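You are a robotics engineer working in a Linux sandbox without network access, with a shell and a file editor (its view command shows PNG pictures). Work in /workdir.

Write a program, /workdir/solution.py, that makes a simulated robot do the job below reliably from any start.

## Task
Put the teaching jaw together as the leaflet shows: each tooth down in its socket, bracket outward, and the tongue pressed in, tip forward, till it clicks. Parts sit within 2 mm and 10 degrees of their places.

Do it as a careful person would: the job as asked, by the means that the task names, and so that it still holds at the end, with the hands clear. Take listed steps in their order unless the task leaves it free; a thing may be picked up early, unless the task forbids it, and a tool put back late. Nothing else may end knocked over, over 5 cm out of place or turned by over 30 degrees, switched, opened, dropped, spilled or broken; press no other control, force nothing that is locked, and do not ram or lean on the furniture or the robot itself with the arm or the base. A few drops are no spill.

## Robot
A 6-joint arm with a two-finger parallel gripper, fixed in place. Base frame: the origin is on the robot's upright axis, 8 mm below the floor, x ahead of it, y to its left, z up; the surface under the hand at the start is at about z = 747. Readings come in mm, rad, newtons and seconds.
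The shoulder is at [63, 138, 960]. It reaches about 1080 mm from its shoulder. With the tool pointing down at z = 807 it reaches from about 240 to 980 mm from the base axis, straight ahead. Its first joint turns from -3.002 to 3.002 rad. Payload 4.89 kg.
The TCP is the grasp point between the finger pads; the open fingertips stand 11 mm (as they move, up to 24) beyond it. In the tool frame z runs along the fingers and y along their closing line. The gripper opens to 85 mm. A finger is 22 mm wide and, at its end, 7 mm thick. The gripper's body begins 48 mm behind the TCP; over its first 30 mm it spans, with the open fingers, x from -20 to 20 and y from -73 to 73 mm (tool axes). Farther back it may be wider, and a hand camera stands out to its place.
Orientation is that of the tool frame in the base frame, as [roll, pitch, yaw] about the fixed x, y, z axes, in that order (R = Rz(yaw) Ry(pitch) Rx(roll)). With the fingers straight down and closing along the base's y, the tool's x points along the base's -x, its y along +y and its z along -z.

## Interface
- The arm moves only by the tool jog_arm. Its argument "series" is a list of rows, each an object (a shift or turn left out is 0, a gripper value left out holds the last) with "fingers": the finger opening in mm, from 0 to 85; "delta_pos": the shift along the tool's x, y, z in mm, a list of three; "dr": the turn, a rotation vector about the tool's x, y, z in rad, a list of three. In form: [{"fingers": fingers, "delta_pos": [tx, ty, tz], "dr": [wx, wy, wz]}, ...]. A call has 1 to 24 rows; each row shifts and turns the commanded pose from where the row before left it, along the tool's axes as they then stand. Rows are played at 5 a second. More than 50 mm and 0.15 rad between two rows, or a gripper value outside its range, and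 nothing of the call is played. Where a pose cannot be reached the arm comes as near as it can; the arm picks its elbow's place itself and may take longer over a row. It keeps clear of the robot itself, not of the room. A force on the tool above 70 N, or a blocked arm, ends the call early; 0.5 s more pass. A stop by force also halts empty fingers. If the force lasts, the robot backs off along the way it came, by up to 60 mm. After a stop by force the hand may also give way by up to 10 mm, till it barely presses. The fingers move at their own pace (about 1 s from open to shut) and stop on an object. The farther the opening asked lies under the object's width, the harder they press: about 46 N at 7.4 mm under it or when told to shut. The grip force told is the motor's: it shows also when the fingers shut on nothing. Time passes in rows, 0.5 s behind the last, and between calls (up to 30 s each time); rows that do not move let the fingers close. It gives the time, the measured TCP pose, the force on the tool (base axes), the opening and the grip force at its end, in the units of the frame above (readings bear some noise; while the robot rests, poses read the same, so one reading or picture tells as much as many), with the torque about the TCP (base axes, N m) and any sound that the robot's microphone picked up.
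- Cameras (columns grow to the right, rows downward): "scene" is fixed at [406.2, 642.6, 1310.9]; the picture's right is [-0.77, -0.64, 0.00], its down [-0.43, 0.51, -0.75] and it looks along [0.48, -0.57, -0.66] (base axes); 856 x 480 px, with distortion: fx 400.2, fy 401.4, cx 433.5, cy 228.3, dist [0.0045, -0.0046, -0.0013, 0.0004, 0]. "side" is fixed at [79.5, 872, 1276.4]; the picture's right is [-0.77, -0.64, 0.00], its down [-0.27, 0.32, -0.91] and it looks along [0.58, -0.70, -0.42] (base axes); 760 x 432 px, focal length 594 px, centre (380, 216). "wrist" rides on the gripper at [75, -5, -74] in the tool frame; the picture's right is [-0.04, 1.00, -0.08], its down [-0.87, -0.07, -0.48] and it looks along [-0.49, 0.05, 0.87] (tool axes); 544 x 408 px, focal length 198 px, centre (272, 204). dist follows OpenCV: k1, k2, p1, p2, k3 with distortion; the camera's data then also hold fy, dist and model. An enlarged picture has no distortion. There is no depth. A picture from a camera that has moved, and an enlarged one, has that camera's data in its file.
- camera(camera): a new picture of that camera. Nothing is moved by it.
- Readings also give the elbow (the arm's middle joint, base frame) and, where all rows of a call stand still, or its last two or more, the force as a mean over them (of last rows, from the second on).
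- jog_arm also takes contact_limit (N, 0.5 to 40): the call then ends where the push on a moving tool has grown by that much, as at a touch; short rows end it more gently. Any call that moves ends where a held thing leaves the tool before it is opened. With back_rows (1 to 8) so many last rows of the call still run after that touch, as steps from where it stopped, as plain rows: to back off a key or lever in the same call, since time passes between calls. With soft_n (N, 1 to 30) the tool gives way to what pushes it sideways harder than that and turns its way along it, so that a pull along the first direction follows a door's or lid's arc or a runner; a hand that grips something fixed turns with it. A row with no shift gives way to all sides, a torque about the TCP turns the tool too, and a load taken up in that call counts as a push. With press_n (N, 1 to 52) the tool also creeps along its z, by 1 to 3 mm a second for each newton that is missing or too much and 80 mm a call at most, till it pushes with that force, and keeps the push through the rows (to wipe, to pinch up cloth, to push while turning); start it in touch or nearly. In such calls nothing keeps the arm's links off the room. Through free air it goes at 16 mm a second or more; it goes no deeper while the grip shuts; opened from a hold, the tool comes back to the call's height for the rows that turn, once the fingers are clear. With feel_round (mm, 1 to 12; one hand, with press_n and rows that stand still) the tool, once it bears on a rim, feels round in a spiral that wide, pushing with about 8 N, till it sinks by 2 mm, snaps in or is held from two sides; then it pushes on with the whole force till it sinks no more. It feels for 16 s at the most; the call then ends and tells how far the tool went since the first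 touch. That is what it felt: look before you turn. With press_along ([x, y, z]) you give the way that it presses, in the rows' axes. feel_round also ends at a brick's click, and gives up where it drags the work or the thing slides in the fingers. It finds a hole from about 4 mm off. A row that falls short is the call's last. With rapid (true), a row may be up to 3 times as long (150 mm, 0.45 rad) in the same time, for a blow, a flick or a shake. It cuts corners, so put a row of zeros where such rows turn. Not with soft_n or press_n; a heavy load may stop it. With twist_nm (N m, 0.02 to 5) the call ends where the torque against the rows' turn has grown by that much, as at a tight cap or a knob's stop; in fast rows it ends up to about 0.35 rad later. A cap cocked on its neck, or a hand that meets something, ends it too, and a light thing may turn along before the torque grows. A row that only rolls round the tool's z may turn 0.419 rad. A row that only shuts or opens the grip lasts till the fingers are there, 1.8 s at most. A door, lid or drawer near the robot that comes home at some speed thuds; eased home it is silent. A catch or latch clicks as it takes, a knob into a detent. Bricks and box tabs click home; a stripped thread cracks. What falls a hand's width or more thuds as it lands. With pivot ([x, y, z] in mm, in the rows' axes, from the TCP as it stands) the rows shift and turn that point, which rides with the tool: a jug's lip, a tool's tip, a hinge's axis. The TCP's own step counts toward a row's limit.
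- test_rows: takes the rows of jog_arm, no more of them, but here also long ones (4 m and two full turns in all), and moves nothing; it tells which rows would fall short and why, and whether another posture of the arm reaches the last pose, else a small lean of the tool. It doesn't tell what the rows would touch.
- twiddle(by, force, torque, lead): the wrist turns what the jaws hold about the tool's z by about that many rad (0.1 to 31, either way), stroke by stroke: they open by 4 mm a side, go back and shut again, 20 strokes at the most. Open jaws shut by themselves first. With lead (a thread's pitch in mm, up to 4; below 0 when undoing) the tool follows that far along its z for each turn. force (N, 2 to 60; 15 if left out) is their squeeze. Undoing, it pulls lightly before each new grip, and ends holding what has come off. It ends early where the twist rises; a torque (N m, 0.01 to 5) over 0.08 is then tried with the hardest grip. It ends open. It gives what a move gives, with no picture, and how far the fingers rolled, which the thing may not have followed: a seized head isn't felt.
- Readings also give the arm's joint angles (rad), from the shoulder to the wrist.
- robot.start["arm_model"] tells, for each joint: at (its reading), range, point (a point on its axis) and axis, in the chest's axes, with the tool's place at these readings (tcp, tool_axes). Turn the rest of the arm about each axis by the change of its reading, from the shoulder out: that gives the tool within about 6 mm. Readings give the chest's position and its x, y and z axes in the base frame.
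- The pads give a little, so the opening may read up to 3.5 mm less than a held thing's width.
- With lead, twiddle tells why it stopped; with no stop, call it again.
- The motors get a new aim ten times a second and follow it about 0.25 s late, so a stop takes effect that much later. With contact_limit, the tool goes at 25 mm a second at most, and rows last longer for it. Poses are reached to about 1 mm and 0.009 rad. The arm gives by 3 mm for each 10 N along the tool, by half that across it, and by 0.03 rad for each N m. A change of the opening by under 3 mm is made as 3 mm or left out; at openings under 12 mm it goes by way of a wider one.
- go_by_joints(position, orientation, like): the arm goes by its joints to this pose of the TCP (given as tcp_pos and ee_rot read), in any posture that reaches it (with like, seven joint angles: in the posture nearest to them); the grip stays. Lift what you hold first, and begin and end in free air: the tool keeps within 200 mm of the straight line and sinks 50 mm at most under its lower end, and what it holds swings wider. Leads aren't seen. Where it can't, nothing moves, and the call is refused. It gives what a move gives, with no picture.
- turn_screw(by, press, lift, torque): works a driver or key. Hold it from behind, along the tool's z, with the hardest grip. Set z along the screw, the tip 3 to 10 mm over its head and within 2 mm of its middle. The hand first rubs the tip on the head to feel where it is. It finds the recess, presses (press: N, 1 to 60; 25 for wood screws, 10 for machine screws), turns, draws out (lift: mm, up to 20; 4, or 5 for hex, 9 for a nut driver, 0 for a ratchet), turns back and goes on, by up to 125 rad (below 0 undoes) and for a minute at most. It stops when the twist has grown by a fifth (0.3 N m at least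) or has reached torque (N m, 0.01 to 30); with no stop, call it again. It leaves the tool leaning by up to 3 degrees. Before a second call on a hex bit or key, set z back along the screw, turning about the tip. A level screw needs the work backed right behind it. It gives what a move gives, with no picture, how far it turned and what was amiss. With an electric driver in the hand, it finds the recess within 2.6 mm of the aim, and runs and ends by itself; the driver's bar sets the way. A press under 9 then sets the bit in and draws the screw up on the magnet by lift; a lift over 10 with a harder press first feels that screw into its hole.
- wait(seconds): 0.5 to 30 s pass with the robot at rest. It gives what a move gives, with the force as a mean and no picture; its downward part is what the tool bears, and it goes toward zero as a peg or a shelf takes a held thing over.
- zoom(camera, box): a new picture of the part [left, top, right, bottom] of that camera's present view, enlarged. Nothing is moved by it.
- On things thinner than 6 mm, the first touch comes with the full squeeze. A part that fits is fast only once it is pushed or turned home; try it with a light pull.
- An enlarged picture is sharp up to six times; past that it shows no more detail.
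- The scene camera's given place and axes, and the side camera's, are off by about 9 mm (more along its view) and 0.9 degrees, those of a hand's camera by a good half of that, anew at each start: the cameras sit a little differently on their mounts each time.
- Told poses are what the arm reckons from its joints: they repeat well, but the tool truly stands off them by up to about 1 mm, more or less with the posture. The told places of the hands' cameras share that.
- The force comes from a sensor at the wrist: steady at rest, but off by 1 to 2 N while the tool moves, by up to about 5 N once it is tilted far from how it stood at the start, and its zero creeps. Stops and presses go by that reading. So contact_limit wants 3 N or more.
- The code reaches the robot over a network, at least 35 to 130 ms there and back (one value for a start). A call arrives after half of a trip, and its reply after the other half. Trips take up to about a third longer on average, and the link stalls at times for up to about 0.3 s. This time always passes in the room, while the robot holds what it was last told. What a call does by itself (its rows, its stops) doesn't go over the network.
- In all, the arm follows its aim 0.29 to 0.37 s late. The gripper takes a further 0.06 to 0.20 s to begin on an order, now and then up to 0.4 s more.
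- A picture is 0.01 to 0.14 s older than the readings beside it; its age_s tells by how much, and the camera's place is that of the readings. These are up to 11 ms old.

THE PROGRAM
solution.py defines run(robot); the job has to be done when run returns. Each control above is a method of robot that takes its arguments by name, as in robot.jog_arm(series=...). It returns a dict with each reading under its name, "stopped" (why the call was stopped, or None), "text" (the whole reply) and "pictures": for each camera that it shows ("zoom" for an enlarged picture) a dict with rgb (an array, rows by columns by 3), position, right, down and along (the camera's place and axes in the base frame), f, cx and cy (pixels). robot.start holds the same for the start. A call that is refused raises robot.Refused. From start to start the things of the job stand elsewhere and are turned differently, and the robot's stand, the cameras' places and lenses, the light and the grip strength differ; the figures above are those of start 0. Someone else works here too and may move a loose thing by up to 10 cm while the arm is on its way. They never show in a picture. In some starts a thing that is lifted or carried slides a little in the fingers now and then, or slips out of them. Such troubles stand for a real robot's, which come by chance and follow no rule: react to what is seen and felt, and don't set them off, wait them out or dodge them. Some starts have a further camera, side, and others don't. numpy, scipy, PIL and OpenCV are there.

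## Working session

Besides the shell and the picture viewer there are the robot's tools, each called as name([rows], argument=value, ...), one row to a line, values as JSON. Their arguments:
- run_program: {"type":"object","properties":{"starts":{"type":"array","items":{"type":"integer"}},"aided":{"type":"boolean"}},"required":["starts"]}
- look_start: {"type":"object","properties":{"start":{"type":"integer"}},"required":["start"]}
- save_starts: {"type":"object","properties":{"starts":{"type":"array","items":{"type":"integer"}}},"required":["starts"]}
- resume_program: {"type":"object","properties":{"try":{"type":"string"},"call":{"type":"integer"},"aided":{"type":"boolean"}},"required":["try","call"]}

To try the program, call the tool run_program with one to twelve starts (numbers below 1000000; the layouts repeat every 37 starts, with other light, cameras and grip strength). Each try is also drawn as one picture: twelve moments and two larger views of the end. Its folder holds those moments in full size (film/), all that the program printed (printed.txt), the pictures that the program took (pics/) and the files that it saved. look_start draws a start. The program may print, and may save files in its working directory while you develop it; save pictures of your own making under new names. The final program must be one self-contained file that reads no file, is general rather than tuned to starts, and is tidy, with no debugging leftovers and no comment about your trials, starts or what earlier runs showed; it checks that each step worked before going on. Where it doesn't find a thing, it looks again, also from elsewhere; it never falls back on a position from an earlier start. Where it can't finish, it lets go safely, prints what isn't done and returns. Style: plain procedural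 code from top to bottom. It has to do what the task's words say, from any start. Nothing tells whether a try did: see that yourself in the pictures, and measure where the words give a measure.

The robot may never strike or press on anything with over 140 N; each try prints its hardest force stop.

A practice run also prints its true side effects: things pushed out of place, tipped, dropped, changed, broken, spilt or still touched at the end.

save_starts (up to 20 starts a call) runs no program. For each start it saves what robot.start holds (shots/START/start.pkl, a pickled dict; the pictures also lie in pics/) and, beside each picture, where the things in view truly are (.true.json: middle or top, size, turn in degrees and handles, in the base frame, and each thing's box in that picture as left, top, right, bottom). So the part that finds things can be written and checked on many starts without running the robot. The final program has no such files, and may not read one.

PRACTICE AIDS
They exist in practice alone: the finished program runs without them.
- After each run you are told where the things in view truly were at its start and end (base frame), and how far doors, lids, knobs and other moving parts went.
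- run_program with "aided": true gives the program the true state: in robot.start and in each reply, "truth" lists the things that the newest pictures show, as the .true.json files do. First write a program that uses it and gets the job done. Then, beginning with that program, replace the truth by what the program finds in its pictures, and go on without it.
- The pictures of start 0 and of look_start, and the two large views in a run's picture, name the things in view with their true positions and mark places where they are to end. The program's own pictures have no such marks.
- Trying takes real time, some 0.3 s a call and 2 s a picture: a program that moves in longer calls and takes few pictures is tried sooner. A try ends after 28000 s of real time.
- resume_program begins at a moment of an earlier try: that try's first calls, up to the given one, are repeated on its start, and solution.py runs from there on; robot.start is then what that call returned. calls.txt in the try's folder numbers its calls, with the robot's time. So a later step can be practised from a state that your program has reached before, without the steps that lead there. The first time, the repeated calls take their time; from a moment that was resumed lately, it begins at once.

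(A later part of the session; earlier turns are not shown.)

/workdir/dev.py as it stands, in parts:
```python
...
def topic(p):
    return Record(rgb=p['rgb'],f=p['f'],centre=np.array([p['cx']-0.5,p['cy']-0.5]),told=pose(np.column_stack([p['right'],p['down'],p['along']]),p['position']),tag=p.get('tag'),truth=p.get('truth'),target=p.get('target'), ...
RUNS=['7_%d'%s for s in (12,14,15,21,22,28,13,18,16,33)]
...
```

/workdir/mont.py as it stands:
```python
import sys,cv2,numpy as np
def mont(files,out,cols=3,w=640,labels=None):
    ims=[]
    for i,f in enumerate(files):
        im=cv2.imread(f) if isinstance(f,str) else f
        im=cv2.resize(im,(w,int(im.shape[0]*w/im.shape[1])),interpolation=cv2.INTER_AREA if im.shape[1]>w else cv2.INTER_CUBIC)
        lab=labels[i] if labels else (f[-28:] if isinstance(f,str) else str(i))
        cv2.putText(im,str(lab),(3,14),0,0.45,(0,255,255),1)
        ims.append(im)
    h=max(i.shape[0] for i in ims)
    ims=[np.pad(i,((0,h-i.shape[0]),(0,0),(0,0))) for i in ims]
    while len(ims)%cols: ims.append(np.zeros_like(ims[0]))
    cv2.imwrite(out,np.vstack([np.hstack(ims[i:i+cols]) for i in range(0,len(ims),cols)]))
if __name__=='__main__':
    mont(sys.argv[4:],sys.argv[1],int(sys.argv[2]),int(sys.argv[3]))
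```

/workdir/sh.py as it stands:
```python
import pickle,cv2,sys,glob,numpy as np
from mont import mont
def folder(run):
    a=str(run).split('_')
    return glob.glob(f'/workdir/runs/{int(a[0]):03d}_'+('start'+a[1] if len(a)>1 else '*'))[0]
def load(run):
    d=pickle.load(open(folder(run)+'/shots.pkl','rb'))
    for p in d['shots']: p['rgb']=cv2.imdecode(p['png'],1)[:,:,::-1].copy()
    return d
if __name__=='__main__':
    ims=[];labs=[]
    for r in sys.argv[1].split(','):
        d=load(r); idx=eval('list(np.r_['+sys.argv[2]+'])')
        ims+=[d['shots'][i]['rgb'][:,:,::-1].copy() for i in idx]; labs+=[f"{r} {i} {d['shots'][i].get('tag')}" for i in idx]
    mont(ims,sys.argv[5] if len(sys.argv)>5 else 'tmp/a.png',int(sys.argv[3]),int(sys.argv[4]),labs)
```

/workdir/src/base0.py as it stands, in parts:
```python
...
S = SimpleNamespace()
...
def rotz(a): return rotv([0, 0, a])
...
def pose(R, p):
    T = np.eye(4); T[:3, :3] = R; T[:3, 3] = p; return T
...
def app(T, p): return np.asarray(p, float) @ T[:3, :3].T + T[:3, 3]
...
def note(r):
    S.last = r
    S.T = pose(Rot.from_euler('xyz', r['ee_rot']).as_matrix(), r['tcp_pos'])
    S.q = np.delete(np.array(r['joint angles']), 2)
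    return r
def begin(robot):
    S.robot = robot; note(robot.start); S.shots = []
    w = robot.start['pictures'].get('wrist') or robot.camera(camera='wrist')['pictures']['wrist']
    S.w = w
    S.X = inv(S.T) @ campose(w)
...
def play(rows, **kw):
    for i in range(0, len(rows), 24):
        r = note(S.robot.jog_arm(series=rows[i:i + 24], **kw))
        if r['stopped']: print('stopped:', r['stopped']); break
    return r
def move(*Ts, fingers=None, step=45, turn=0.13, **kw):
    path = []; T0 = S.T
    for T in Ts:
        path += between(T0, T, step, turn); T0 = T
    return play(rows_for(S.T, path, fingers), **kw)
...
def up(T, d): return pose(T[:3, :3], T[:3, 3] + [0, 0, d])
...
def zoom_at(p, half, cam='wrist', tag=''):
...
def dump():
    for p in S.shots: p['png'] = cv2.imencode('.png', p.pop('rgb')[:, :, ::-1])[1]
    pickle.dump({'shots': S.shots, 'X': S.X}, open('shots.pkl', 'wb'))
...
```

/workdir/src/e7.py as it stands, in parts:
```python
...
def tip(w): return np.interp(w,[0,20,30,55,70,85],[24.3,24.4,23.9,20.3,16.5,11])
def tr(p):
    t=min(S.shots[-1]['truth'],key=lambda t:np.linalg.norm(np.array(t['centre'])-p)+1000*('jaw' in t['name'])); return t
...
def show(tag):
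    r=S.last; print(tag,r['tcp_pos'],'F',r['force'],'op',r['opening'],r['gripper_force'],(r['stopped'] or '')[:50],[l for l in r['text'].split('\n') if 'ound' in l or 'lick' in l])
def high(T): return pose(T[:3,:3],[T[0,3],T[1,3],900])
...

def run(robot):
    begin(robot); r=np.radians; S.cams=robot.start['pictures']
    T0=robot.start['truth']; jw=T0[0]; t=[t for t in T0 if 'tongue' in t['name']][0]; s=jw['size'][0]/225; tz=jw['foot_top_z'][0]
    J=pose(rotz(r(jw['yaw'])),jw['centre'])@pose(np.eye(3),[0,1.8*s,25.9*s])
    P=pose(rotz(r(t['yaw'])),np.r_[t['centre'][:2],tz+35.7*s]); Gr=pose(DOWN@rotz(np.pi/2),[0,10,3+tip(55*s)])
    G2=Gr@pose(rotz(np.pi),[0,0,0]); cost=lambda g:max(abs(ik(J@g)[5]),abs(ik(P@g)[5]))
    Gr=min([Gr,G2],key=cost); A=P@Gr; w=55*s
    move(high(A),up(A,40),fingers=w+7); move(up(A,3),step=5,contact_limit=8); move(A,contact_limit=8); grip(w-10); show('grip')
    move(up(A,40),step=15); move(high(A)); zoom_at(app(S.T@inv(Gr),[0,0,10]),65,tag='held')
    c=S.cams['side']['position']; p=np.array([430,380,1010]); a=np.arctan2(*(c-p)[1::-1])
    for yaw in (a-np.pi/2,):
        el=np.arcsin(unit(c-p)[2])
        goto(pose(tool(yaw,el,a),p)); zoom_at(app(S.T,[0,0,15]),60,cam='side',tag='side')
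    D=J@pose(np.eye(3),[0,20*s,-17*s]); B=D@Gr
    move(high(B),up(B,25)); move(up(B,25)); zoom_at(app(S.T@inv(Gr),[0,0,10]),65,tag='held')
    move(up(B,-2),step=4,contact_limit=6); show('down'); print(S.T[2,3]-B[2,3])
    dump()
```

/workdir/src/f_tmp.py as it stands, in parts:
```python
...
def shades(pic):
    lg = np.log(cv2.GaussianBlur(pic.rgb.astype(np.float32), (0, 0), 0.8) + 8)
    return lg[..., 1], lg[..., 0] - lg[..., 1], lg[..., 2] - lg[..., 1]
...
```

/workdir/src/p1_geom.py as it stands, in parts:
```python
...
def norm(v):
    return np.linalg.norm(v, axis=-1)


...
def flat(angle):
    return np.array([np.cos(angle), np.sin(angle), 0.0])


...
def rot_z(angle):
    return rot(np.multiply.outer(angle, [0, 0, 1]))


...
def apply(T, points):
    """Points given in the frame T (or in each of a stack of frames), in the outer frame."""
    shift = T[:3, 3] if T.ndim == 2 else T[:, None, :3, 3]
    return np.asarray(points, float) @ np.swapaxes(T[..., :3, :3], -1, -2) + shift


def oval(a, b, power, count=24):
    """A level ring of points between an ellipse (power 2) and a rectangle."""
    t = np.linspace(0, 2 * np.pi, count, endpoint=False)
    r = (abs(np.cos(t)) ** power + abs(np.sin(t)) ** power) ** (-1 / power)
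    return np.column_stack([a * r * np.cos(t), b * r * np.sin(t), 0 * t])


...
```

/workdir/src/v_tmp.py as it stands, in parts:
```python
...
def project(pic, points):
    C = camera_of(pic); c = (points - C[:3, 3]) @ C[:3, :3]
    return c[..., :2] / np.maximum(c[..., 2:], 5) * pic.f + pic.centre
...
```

View /workdir/tmp/a.png

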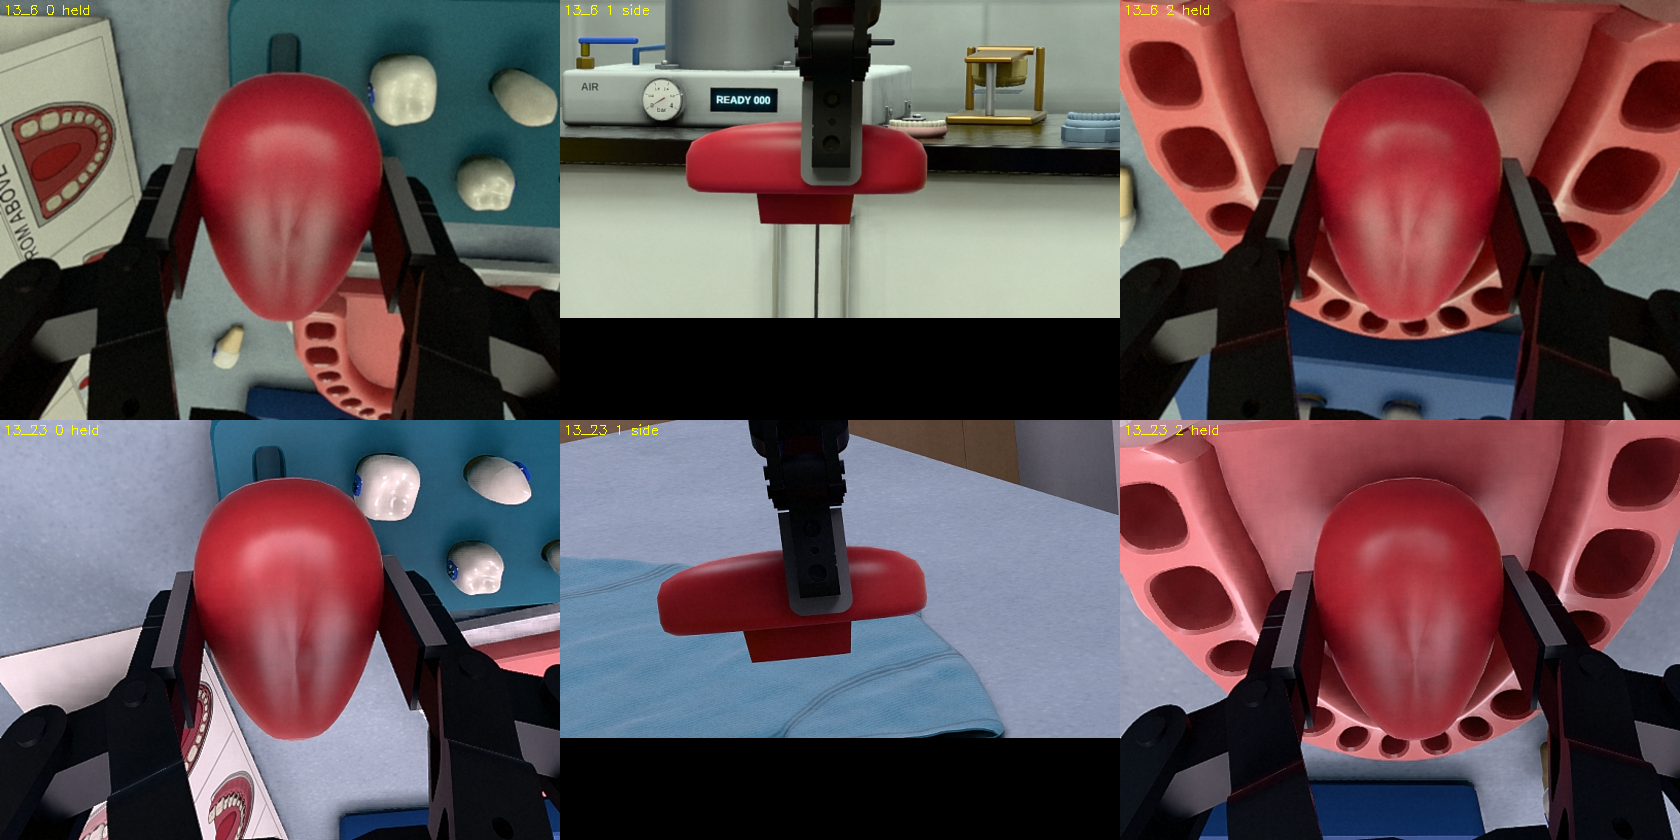

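```bash
cd /workdir && python3 - <<'EOF'
src=open('src/e6.py').read()
head=src[:src.index('def run(robot)')]
open('src/e7.py','w').write(head+'''
def run(robot):
    begin(robot) if 'ee_rot' in robot.start else None
    r=np.radians
    J=pose(rotz(r(177)),[591,249,768])@pose(np.eye(3),[0,1.8,25.9])
    B=pose(S.T[:3,:3],app(J,[0,37.8,-17+3+tip(55)]))
    move(high(S.T))
    for i in range(4):
        move(pose(rotz(.8)@B[:3,:3],[700,0,900]),high(B)); show('carry')
    move(up(B,25)); move(up(B,25)); move(up(B,-2),step=4,contact_limit=5); show('down'); print(S.T[2,3]-B[2,3])
    for i in range(10):
        q=play([{'delta_pos':[0,0,2]}]); show('press')
        if 'lick' in q['text']: print({k:v for k,v in q.items() if k not in('pictures','truth')})
    zoom_at(S.T[:3,3],65); print(tr(S.T[:3,3]))
    move(up(S.T,1)); show('rest'); move(up(S.T,2)); show('pull'); move(up(S.T,2)); show('pull')
    zoom_at(S.T[:3,3],65); print(S.shots[-1]['truth'][0])
    dump()
''')
EOF
cat src/base0.py src/e7.py > solution.py
```

```text
(no output)
```

resume_program(try="013_start23", call=14, aided=true)

```text
start 23: the program ran to its end; ended at 54 s after 24 calls; force stops 0; side effects: tj tongue is still touched; picture: runs/014_start23/film.png
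truly, at the start (base frame, mm): teaching jaw middle [591.0, 249.0, 768.0], turned 177.0 degrees; incisor middle [881.0, 521.0, 748.0], turned -74.0 degrees; incisor middle [788.0, 516.0, 778.0], turned 79.0 degrees; incisor middle [530.0, 93.0, 748.0], turned -113.0 degrees; incisor middle [715.0, 47.0, 778.0], turned 78.0 degrees; canine tooth middle [729.0, 528.0, 782.0], turned 51.0 degrees; canine tooth middle [644.0, -3.0, 783.0], turned -73.0 degrees; premolar middle [669.0, 540.0, 777.0], turned 83.0 degrees; premolar middle [597.0, 71.0, 779.0], turned -129.0 degrees; premolar middle [716.0, 467.0, 777.0], turned 82.0 degrees; premolar middle [807.0, 133.0, 750.0], turned -53.0 degrees; large molar middle [505.0, 425.0, 768.0], turned 119.0 degrees; large molar middle [703.0, -15.0, 778.0], turned 66.0 degrees; small molar middle [656.0, 59.0, 776.0], turned 79.0 degrees; small molar middle [657.0, 479.0, 776.0], turned 168.0 degrees; model tongue middle [764.0, -31.0, 785.0], turned 168.0 degrees
truly, at the end (base frame, mm): teaching jaw middle [591.0, 249.0, 768.0], turned 177.0 degrees; incisor middle [881.0, 521.0, 748.0], turned -74.0 degrees; incisor middle [788.0, 516.0, 778.0], turned 79.0 degrees; incisor middle [530.0, 93.0, 748.0], turned -113.0 degrees; incisor middle [715.0, 47.0, 778.0], turned 78.0 degrees; canine tooth middle [729.0, 528.0, 782.0], turned 51.0 degrees; canine tooth middle [644.0, -3.0, 783.0], turned -73.0 degrees; premolar middle [669.0, 540.0, 777.0], turned 83.0 degrees; premolar middle [597.0, 71.0, 780.0], turned -130.0 degrees; premolar middle [716.0, 467.0, 777.0], turned 82.0 degrees; premolar middle [807.0, 133.0, 750.0], turned -53.0 degrees; large molar middle [505.0, 425.0, 768.0], turned 119.0 degrees; large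 molar middle [703.0, -15.0, 778.0], turned 69.0 degrees; small molar middle [656.0, 59.0, 776.0], turned 79.0 degrees; small molar middle [657.0, 479.0, 776.0], turned 168.0 degrees; model tongue middle [590.0, 219.0, 785.0], turned 177.0 degrees
carry [589.2, 209.7, 900.0] F [0.6, -0.2, -1.2] op 54.7 46.4  []
carry [588.9, 209.7, 899.7] F [0.1, 0.6, -0.5] op 54.7 45.9  []
carry [589.1, 209.0, 900.0] F [0.1, 0.0, -0.9] op 54.7 45.5  []
carry [588.7, 209.9, 900.5] F [-0.3, 0.3, -0.8] op 54.7 46.5  []
stopped: stopped in row 7: the force on the tool changed by as much as was asked; the commanded pose now lies on the row's line, as far along as the tool got
down [589.0, 209.1, 803.2] F [0.2, 0.3, -0.7] op 54.7 46.3 stopped in row 7: the force on the tool changed by []
3.0000000000001137
press [589.3, 209.2, 803.0] F [0.1, 0.2, 4.0] op 54.7 46.0  []
press [589.3, 209.4, 802.9] F [0.4, -0.2, 6.9] op 54.7 46.2  []
press [589.7, 209.4, 802.9] F [-1.2, 0.8, 10.9] op 54.7 46.6  []
press [589.7, 209.4, 802.8] F [-0.6, -0.4, 14.2] op 54.7 46.0  []
press [589.7, 209.5, 802.8] F [-1.9, -0.8, 19.0] op 54.7 46.7  []
press [589.7, 209.4, 802.7] F [-1.3, 1.7, 23.1] op 54.7 46.9  []
press [589.7, 209.5, 802.6] F [-4.5, -0.6, 28.9] op 54.7 46.7  []
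press [589.4, 209.3, 801.8] F [-4.2, 0.9, 31.6] op 54.7 47.1  []
press [589.4, 209.3, 801.8] F [-7.8, -0.2, 35.7] op 54.7 46.1  []
press [589.4, 209.3, 801.8] F [-10.0, -0.4, 41.8] op 54.7 46.5  []
{'name': 'model tongue', 'centre': [590.0, 219.0, 785.0], 'size': [55.0, 95.0, 41.0], 'yaw': 177.0, 'tilt': 0, 'foot_top_z': [765.0, 806.0]}
rest [589.4, 209.3, 801.8] F [-9.7, -0.5, 41.7] op 54.7 46.7  []
pull [589.4, 209.3, 801.8] F [-8.3, 0.0, 36.5] op 54.7 46.9  []
pull [589.4, 209.3, 801.8] F [-6.8, -0.1, 31.5] op 54.7 46.8  []
{'name': 'teaching jaw', 'centre': [591.0, 249.0, 768.0], 'size': [225.0, 193.0, 52.0], 'yaw': 177.0, 'tilt': 0, 'foot_top_z': [742.0, 794.0]}
```

```bash
cd /workdir && tail -18 runs/014_start23/calls.txt | head -8; python3 - <<'EOF'
src=open('src/e6.py').read()
head=src[:src.index('def run(robot)')]
open('src/e7.py','w').write(head+'''
def run(robot):
    S.robot=robot; note(robot.start)
    for i in range(13):
        q=play([{'delta_pos':[0,0,2]}]); print(q['tcp_pos'][2],q['force'],[l for l in q['text'].split('\\n') if l.split(':')[0] not in ('time','tcp_pos','ee_rot','force','moment','opening','gripper_force','joint angles','elbow','chest position','chest axes',"joints allow a turn about the tool's z of")], len(q))
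    print(q)
    for i in range(12):
        q=play([{'delta_pos':[0,0,-3]}]); print(q['tcp_pos'][2],q['force'],end=' ')
''')
EOF
cat src/base0.py src/e7.py > solution.py
```

```text
21 39.2 s jog_arm
22 40.1 s jog_arm
23 42.2 s jog_arm
24 43.1 s jog_arm
25 44.1 s jog_arm
26 45.0 s jog_arm
27 45.9 s jog_arm
28 46.8 s jog_arm
```

resume_program(try="014_start23", call=23)

```text
start 23: the program ran to its end; ended at 66 s after 25 calls; force stops 1, the hardest at 75 N; side effects: tj tongue is still touched; picture: runs/015_start23/film.png
truly, at the start (base frame, mm): teaching jaw middle [591.0, 249.0, 768.0], turned 177.0 degrees; incisor middle [881.0, 521.0, 748.0], turned -74.0 degrees; incisor middle [788.0, 516.0, 778.0], turned 79.0 degrees; incisor middle [530.0, 93.0, 748.0], turned -113.0 degrees; incisor middle [715.0, 47.0, 778.0], turned 78.0 degrees; canine tooth middle [729.0, 528.0, 782.0], turned 51.0 degrees; canine tooth middle [644.0, -3.0, 783.0], turned -73.0 degrees; premolar middle [669.0, 540.0, 777.0], turned 83.0 degrees; premolar middle [597.0, 71.0, 779.0], turned -129.0 degrees; premolar middle [716.0, 467.0, 777.0], turned 82.0 degrees; premolar middle [807.0, 133.0, 750.0], turned -53.0 degrees; large molar middle [505.0, 425.0, 768.0], turned 119.0 degrees; large molar middle [703.0, -15.0, 778.0], turned 66.0 degrees; small molar middle [656.0, 59.0, 776.0], turned 79.0 degrees; small molar middle [657.0, 479.0, 776.0], turned 168.0 degrees; model tongue middle [764.0, -31.0, 785.0], turned 168.0 degrees
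truly, at the end (base frame, mm): teaching jaw middle [591.0, 249.0, 768.0], turned 177.0 degrees; incisor middle [881.0, 521.0, 748.0], turned -74.0 degrees; incisor middle [788.0, 516.0, 778.0], turned 79.0 degrees; incisor middle [530.0, 93.0, 748.0], turned -113.0 degrees; incisor middle [715.0, 47.0, 778.0], turned 78.0 degrees; canine tooth middle [729.0, 528.0, 782.0], turned 51.0 degrees; canine tooth middle [644.0, -3.0, 783.0], turned -73.0 degrees; premolar middle [669.0, 540.0, 777.0], turned 83.0 degrees; premolar middle [597.0, 71.0, 780.0], turned -130.0 degrees; premolar middle [716.0, 467.0, 777.0], turned 82.0 degrees; premolar middle [807.0, 133.0, 750.0], turned -53.0 degrees; large molar middle [505.0, 425.0, 768.0], turned 119.0 degrees; large molar middle [703.0, -15.0, 778.0], turned 69.0 degrees; small molar middle [656.0, 59.0, 776.0], turned 79.0 degrees; small molar middle [657.0, 479.0, 776.0], turned 168.0 degrees; model tongue middle [590.0, 219.0, 821.0], turned 177.0 degrees
 [0.4, -0.2, 6.9] [] 15
802.6 [-1.2, 0.8, 10.9] [] 15
802.5 [-0.6, -0.4, 14.2] [] 15
802.5 [-1.7, -0.4, 19.2] [] 15
802.4 [-1.6, 1.6, 23.3] [] 15
802.3 [-4.5, -0.6, 28.9] [] 15
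801.8 [-4.2, 0.9, 31.6] ['heard: snap'] 16
801.8 [-7.8, -0.2, 35.7] [] 15
801.8 [-10.0, -0.4, 41.8] [] 15
801.7 [-10.2, -0.6, 46.1] [] 15
801.3 [-11.1, -0.6, 50.1] [] 15
stopped: stopped in row 1: the force on the tool passed its limit at 75 N (the readings are from after the stop); the commanded pose is now the measured one
797.5 [-1.0, 0.4, 2.2] ['heard: pop', 'stops so far: 1, the hardest at 75 N', 'stopped in row 1: the force on the tool passed its limit at 75 N (the readings are from after the stop); the commanded pose is now the measured one'] 18
{'stopped': 'stopped in row 1: the force on the tool passed its limit at 75 N (the readings are from after the stop); the commanded pose is now the measured one', 'text': "time: 54.5\ntcp_pos: [589.6, 209.3, 797.5]\nee_rot: [-3.14, 0.001, -1.619]\nforce: [-1.0, 0.4, 2.2]\nmoment: [-0.08, 0.13, 0.0]\nopening: 55.1\ngripper_force: 45.7\njoint angles: [0.138, 0.483, 0.0, 1.948, 2.433, 1.571, -1.382]\nelbow: [254.0, 34.1, 1336.0]\njoints allow a turn about the tool's z of: [4.363, -1.571]\nchest position: [-0.1, 0.1, 959.8]\nchest axes: [[1.0, 0.0, 0.0001], [0.0, 1.0, 0.0], [-0.0001, 0.0, 1.0]]\nheard: pop\nstops so far: 1, the hardest at 75 N\nstopped in row 1: the force on the tool passed its limit at 75 N (the readings are from after the stop); the commanded pose is now the measured one", 'time': 54.5, 'tcp_pos': [589.6, 209.3, 797.5], 'ee_rot': [-3.14, 0.001, -1.619], 'force': [-1.0, 0.4, 2.2], 'moment': [-0.08, 0.13, 0.0], 'opening': 55.1, 'gripper_force': 45.7, 'joint angles': [0.138, 0.483, 0.0, 1.948, 2.433, 1.571, -1.382], 'elbow': [254.0, 34.1, 1336.0], "joints allow a turn about the tool's z of": [4.363, -1.571], 'chest position': [-0.1, 0.1, 959.8], 'chest axes': [[1.0, 0.0, 0.0001], [0.0, 1.0, 0.0], [-0.0001, 0.0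, 1.0]], 'heard': 'pop', 'stops so far': '1, the hardest at 75 N', 'stopped in row 1': 'the force on the tool passed its limit at 75 N (the readings are from after the stop); the commanded pose is now the measured one', 'pictures': {}}
799.2 [-0.9, -0.8, -0.9] 802.7 [-0.5, 1.0, -1.4] 805.4 [-0.7, 0.6, -1.1] 808.9 [-0.3, 1.3, -0.9] 811.8 [-1.3, 0.4, -0.6] 814.3 [0.2, 0.4, -1.0] 817.7 [-0.5, 0.6, -1.6] 820.6 [-0.2, -0.3, -1.0] 823.7 [0.1, 0.3, -1.6] 826.6 [0.5, 0.8, -0.6] 830.1 [-0.3, 1.0, -1.6] 832.9 [-0.6, 0.7, -1.3]
```

```bash
cd /workdir && cat t2.py && cat > t4.py <<'EOF'
from dev import *
cal=pickle.load(open('cal.pkl','rb')); obs=[]
for r in ['6']+RUNS:
    S.mount,J,s=cal[r]; pics=[topic(p) for p in load(r)['shots'] if p['tag']=='model tongue']
    for p in pics:
        t=[t for t in p.truth if 'tongue' in t['name']][0]
        l,red,b=shades(p); R=p.rgb.astype(np.float32); d=cv2.GaussianBlur(R[...,0]-R[...,1],(0,0),.7)
        n,lab=cv2.connectedComponents((red>0.35).astype(np.uint8)); u,v=project(p,np.array(t['centre'])+[0,0,8]).astype(int)
        m=lab==lab[v,u]; pts=np.argwhere(m)[:,::-1].astype(float)
        if m[0].any() or m[-1].any() or m[:,0].any() or m[:,-1].any(): continue
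        a=np.linspace(0,2*np.pi,48,endpoint=False); N=np.column_stack([np.cos(a),np.sin(a)])
        obs.append((r,p,S.mount,s,np.r_[t['centre'][:2],J[2,3]-51.8*s+35*s],np.radians(t['yaw']),N,(pts@N.T).max(0)))
    print(r,np.percentile(red[m],[5,50,95]),t['size'],round(s,3),t['foot_top_z'][1]-J[2,3]+51.8*s)
runs=sorted({o[0] for o in obs})
R0=np.array([[0,25,-45,45,2.3],[3,27,-47.3,47.3,2.3],[9,27.2,-47.5,47.5,2.3],[15,27,-47,47,2.3],[20,25,-42,45,2.3],[25,19,-22,38,2.3],[28,11,0,25,2.3]],float)
def body(x):
    out=[]
    for z,a,y0,y1,n in x[:35].reshape(7,5):
        P=oval(a,(y1-y0)/2,n,48)+[0,(y0+y1)/2,z]; P[:,0]*=1+x[35]*P[:,1]/100; out.append(P)
    return np.vstack(out)
def f(x):
    B=body(x); e=[]
    for r,p,m,s,c,yaw,N,h in obs:
        S.mount=m; d=x[37:].reshape(-1,4)[runs.index(r)]
        uv=project(p,apply(pose(rot_z(yaw+d[3]/60),c+d[:3]+[0,0,x[36]]),B*s)); e.append(((uv@N.T).max(0)-h)*norm(c-p.told[:3,3])/p.f)
    e=np.concatenate(e); S.e=e
    return np.r_[e,((x[:35].reshape(7,5)-R0)*[3,.3,.2,.2,3]).ravel(),x[37:]*3]
x=least_squares(f,np.r_[R0.ravel(),.4,0,np.zeros(4*len(runs))],loss='soft_l1',f_scale=.4,max_nfev=25).x
print(np.round(x[:35].reshape(7,5),1).tolist(),x[35:37],S.e.std(),len(obs)); B=body(x); print(B.min(0),B.max(0),B[B[:,0].argmax()])
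EOF
python3 t4.py
```

```text
from dev import *
cal=pickle.load(open('cal.pkl','rb')); items=pickle.load(open('items.pkl','rb'))
data={r:pickle.load(open(folder(r)+'/shots.pkl','rb'))['shots'] for r in ['6']+RUNS}
ims=[]
for kind,sh in SHAPES.items():
    its=[i for i in items if i['kind']==kind and i['score']>0.7 and i['run']!='7_22'][:26]
    def ctx(it): S.mount=cal[it['run']][0]; S.white,S.table_colour,S.rack_blue=it['col']
    for it in its:
        ctx(it); it['pics']=[topic(dict(data[it['run']][i],rgb=cv2.imdecode(data[it['run']][i]['png'],1)[:,:,::-1])) for i in it['idx']]
        for p in it['pics']: classify(p)
    K=len(sh['crown'])
    x=np.r_[np.ravel(sh['crown']),np.ravel(sh['root']),sh['bracket']].astype(float); x0=x.copy()
    def mk(x):
        c=x[:5*K].reshape(K,5).copy(); r=x[5*K:5*K+9].reshape(3,3).copy(); r[0,0]=0; c[0]=[0,r[0,1],-r[0,2],r[0,2],2.2 if r[0,1]<10 else 3]
        c[:,4]=np.clip(c[:,4],1.5,6); c[:,1]=np.maximum(c[:,1],0.3)
        return dict(crown=c,root=r,bracket=x[-4:])
    for step in range(9):
        pcs=tooth_pieces(mk(x)); dp=[]
        for j in range(len(x)):
            y=x.copy(); y[j]+=0.01; dp.append((np.vstack(tooth_pieces(mk(y)))-np.vstack(pcs))/0.01)
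        dp=np.array(dp); offs=np.r_[0,np.cumsum([len(p) for p in pcs])]
        Hh=np.eye(len(x))*3; g=-(x-x0)*0.3; res=[]
        for it in its:
            ctx(it); pieces=[p*it['s'] for p in pcs]; reach=2.5 if step<4 else 1.2
            T=it['T']=fit(it['pics'],pieces,it['T'],it['sunk'],[5,5,2,.5,.5,.5],(reach,1.2))
            for p in it['pics']:
                P,ac,off,w=edges(p,pieces,T,it['sunk'],reach,3); pts=S.dbg[0]; o=offs[pts[:,7].astype(int)]
                d=dp[:,o+pts[:,8].astype(int)]*(1-pts[:,10:])+dp[:,o+pts[:,9].astype(int)]*pts[:,10:]
                p.A=np.einsum('jnk,nk->nj',d,ac@T[:3,:3])*it['s']; p.B=np.c_[ac,np.cross(P-T[:3,3],ac)]; p.off=off; p.w=w/(1+(off/(0.25*reach))**2)
            A,B,off,w=(np.concatenate([getattr(p,n) for p in it['pics']]) for n in ('A','B','off','w'))
            BB=B.T@(B*w[:,None])+np.eye(6)*.01; AB=A.T@(B*w[:,None]); M=AB@inv(BB)
            Hh+=A.T@(A*w[:,None])-M@AB.T; g+=A.T@(w*off)-M@(B.T@(w*off)); res.append(np.median(abs(off)))
        x+=np.linalg.solve(Hh,g)
    sh=SHAPES[kind]=mk(x); pcs=tooth_pieces(sh); allp=np.vstack(pcs); mid=(allp.min(0)+allp.max(0))/2
    print(kind,len(its),'res',np.mean(res).round(3),'size',np.ptp(allp,axis=0),'mid',mid); print({k:np.round(v,1).tolist() for k,v in sh.items()})
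    e=np.array([it['T'][:3,:3].T@(apply(it['T'],mid*it['s'])-it['truth']['centre']) for it in its]); print(' err',e.mean(0),e.std(0))
    sc=[]
    for it in its: ctx(it); sc.append(agreement(it['pics'],[p*it['s'] for p in pcs],it['T'],it['sunk']))
    print(' ',np.array(sc))
    for it,k in ((its[0],0),(its[0],2),(its[0],3),(its[2],0),(its[3],1)):
        ctx(it); ims.append(draw(it['pics'][k],[p*it['s'] for p in pcs],it['T'],it['sunk']))
    for it in its: del it['pics']
pickle.dump(SHAPES,open('shapes.pkl','wb')); pickle.dump(items,open('items2.pkl','wb')); mont(ims,'tmp/a.png',5,380)
6 [0.6  1.   1.61] [55.0, 95.0, 40.0] 1.0 63.483753621910175
7_12 [0.41 0.76 1.05] [55.0, 95.0, 40.0] 1.0 62.97829925606756
7_14 [0.48 0.93 1.29] [49.0, 85.0, 36.0] 0.892 56.52100988130399
7_15 [0.64 1.04 1.36] [53.0, 92.0, 39.0] 0.973 61.54167818396471
7_21 [0.7  0.96 1.43] [54.0, 93.0, 39.0] 0.974 61.27200810633845
7_22 [0.82 1.37 1.8 ] [55.0, 95.0, 40.0] 0.994 62.704662975252745
7_28 [0.74 1.12 1.67] [52.0, 89.0, 38.0] 0.942 59.00271472703096
7_13 [0.58 1.11 1.53] [50.0, 87.0, 37.0] 0.92 57.834591209082554
7_18 [0.72 1.22 1.67] [55.0, 95.0, 40.0] 0.999 62.85061234448784
7_16 [0.72 1.4  2.04] [51.0, 89.0, 38.0] 0.935 59.251205991857454
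7_33 [0.94 1.32 1.76] [52.0, 91.0, 39.0] 0.955 59.93677140425875
[[0.2, 23.4, -45.4, 46.3, 2.4], [3.0, 25.1, -46.8, 47.6, 2.3], [9.0, 25.4, -47.5, 48.1, 2.3], [15.0, 25.6, -46.9, 47.2, 2.3], [19.9, 24.1, -43.4, 44.5, 2.3], [24.9, 19.9, -24.0, 34.6, 2.4], [28.0, 11.0, 0.0, 25.0, 2.3]] [0.64 0.88] 0.31313811797031643 25
[-27.15 -47.45   0.19] [27.15 48.11 28.  ] [27.15 18.62 15.02]
```

```bash
cd /workdir && cat > j6.py <<'EOF'
from dev import *
cal=pickle.load(open('cal.pkl','rb')); ims=[]
def rim(out,z,back):
    c=np.array([[x,y,0]+out(k)*flat(np.radians(an-90)) for k,(_,x,y,an,*_) in enumerate(SOCKETS)]); c=np.vstack([c,[c[-1,0],back,0]]); c[:,2]=z
    return np.vstack([c[::-1]*[-1,1,1],c])
for r,i in (('7_12',7),('7_33',8),('7_16',7),('7_21',6)):
    S.mount,J,s=cal[r]; p=topic(load(r)['shots'][i]); im=cv2.resize(p.rgb[:,:,::-1],None,fx=2,fy=2,interpolation=cv2.INTER_CUBIC)
    for P,c in ((rim(lambda k:28+.6*k,-51.8,95),(255,0,0)),(rim(lambda k:28+.6*k,-42,95),(0,255,0)),(rim(lambda k:17+k,-42,84),(0,255,255)),(rim(lambda k:16+k,-3,81),(255,255,0)),(rim(lambda k:-16-k,-3,81),(255,255,0))):
        cv2.polylines(im,[np.round((project(p,apply(J,P))*2+.5)*16).astype(np.int32)],True,c,1,cv2.LINE_AA,4)
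    ims.append(im)
mont(ims,'tmp/a.png',2,800)
EOF
python3 j6.py
```

```text
(no output)
```

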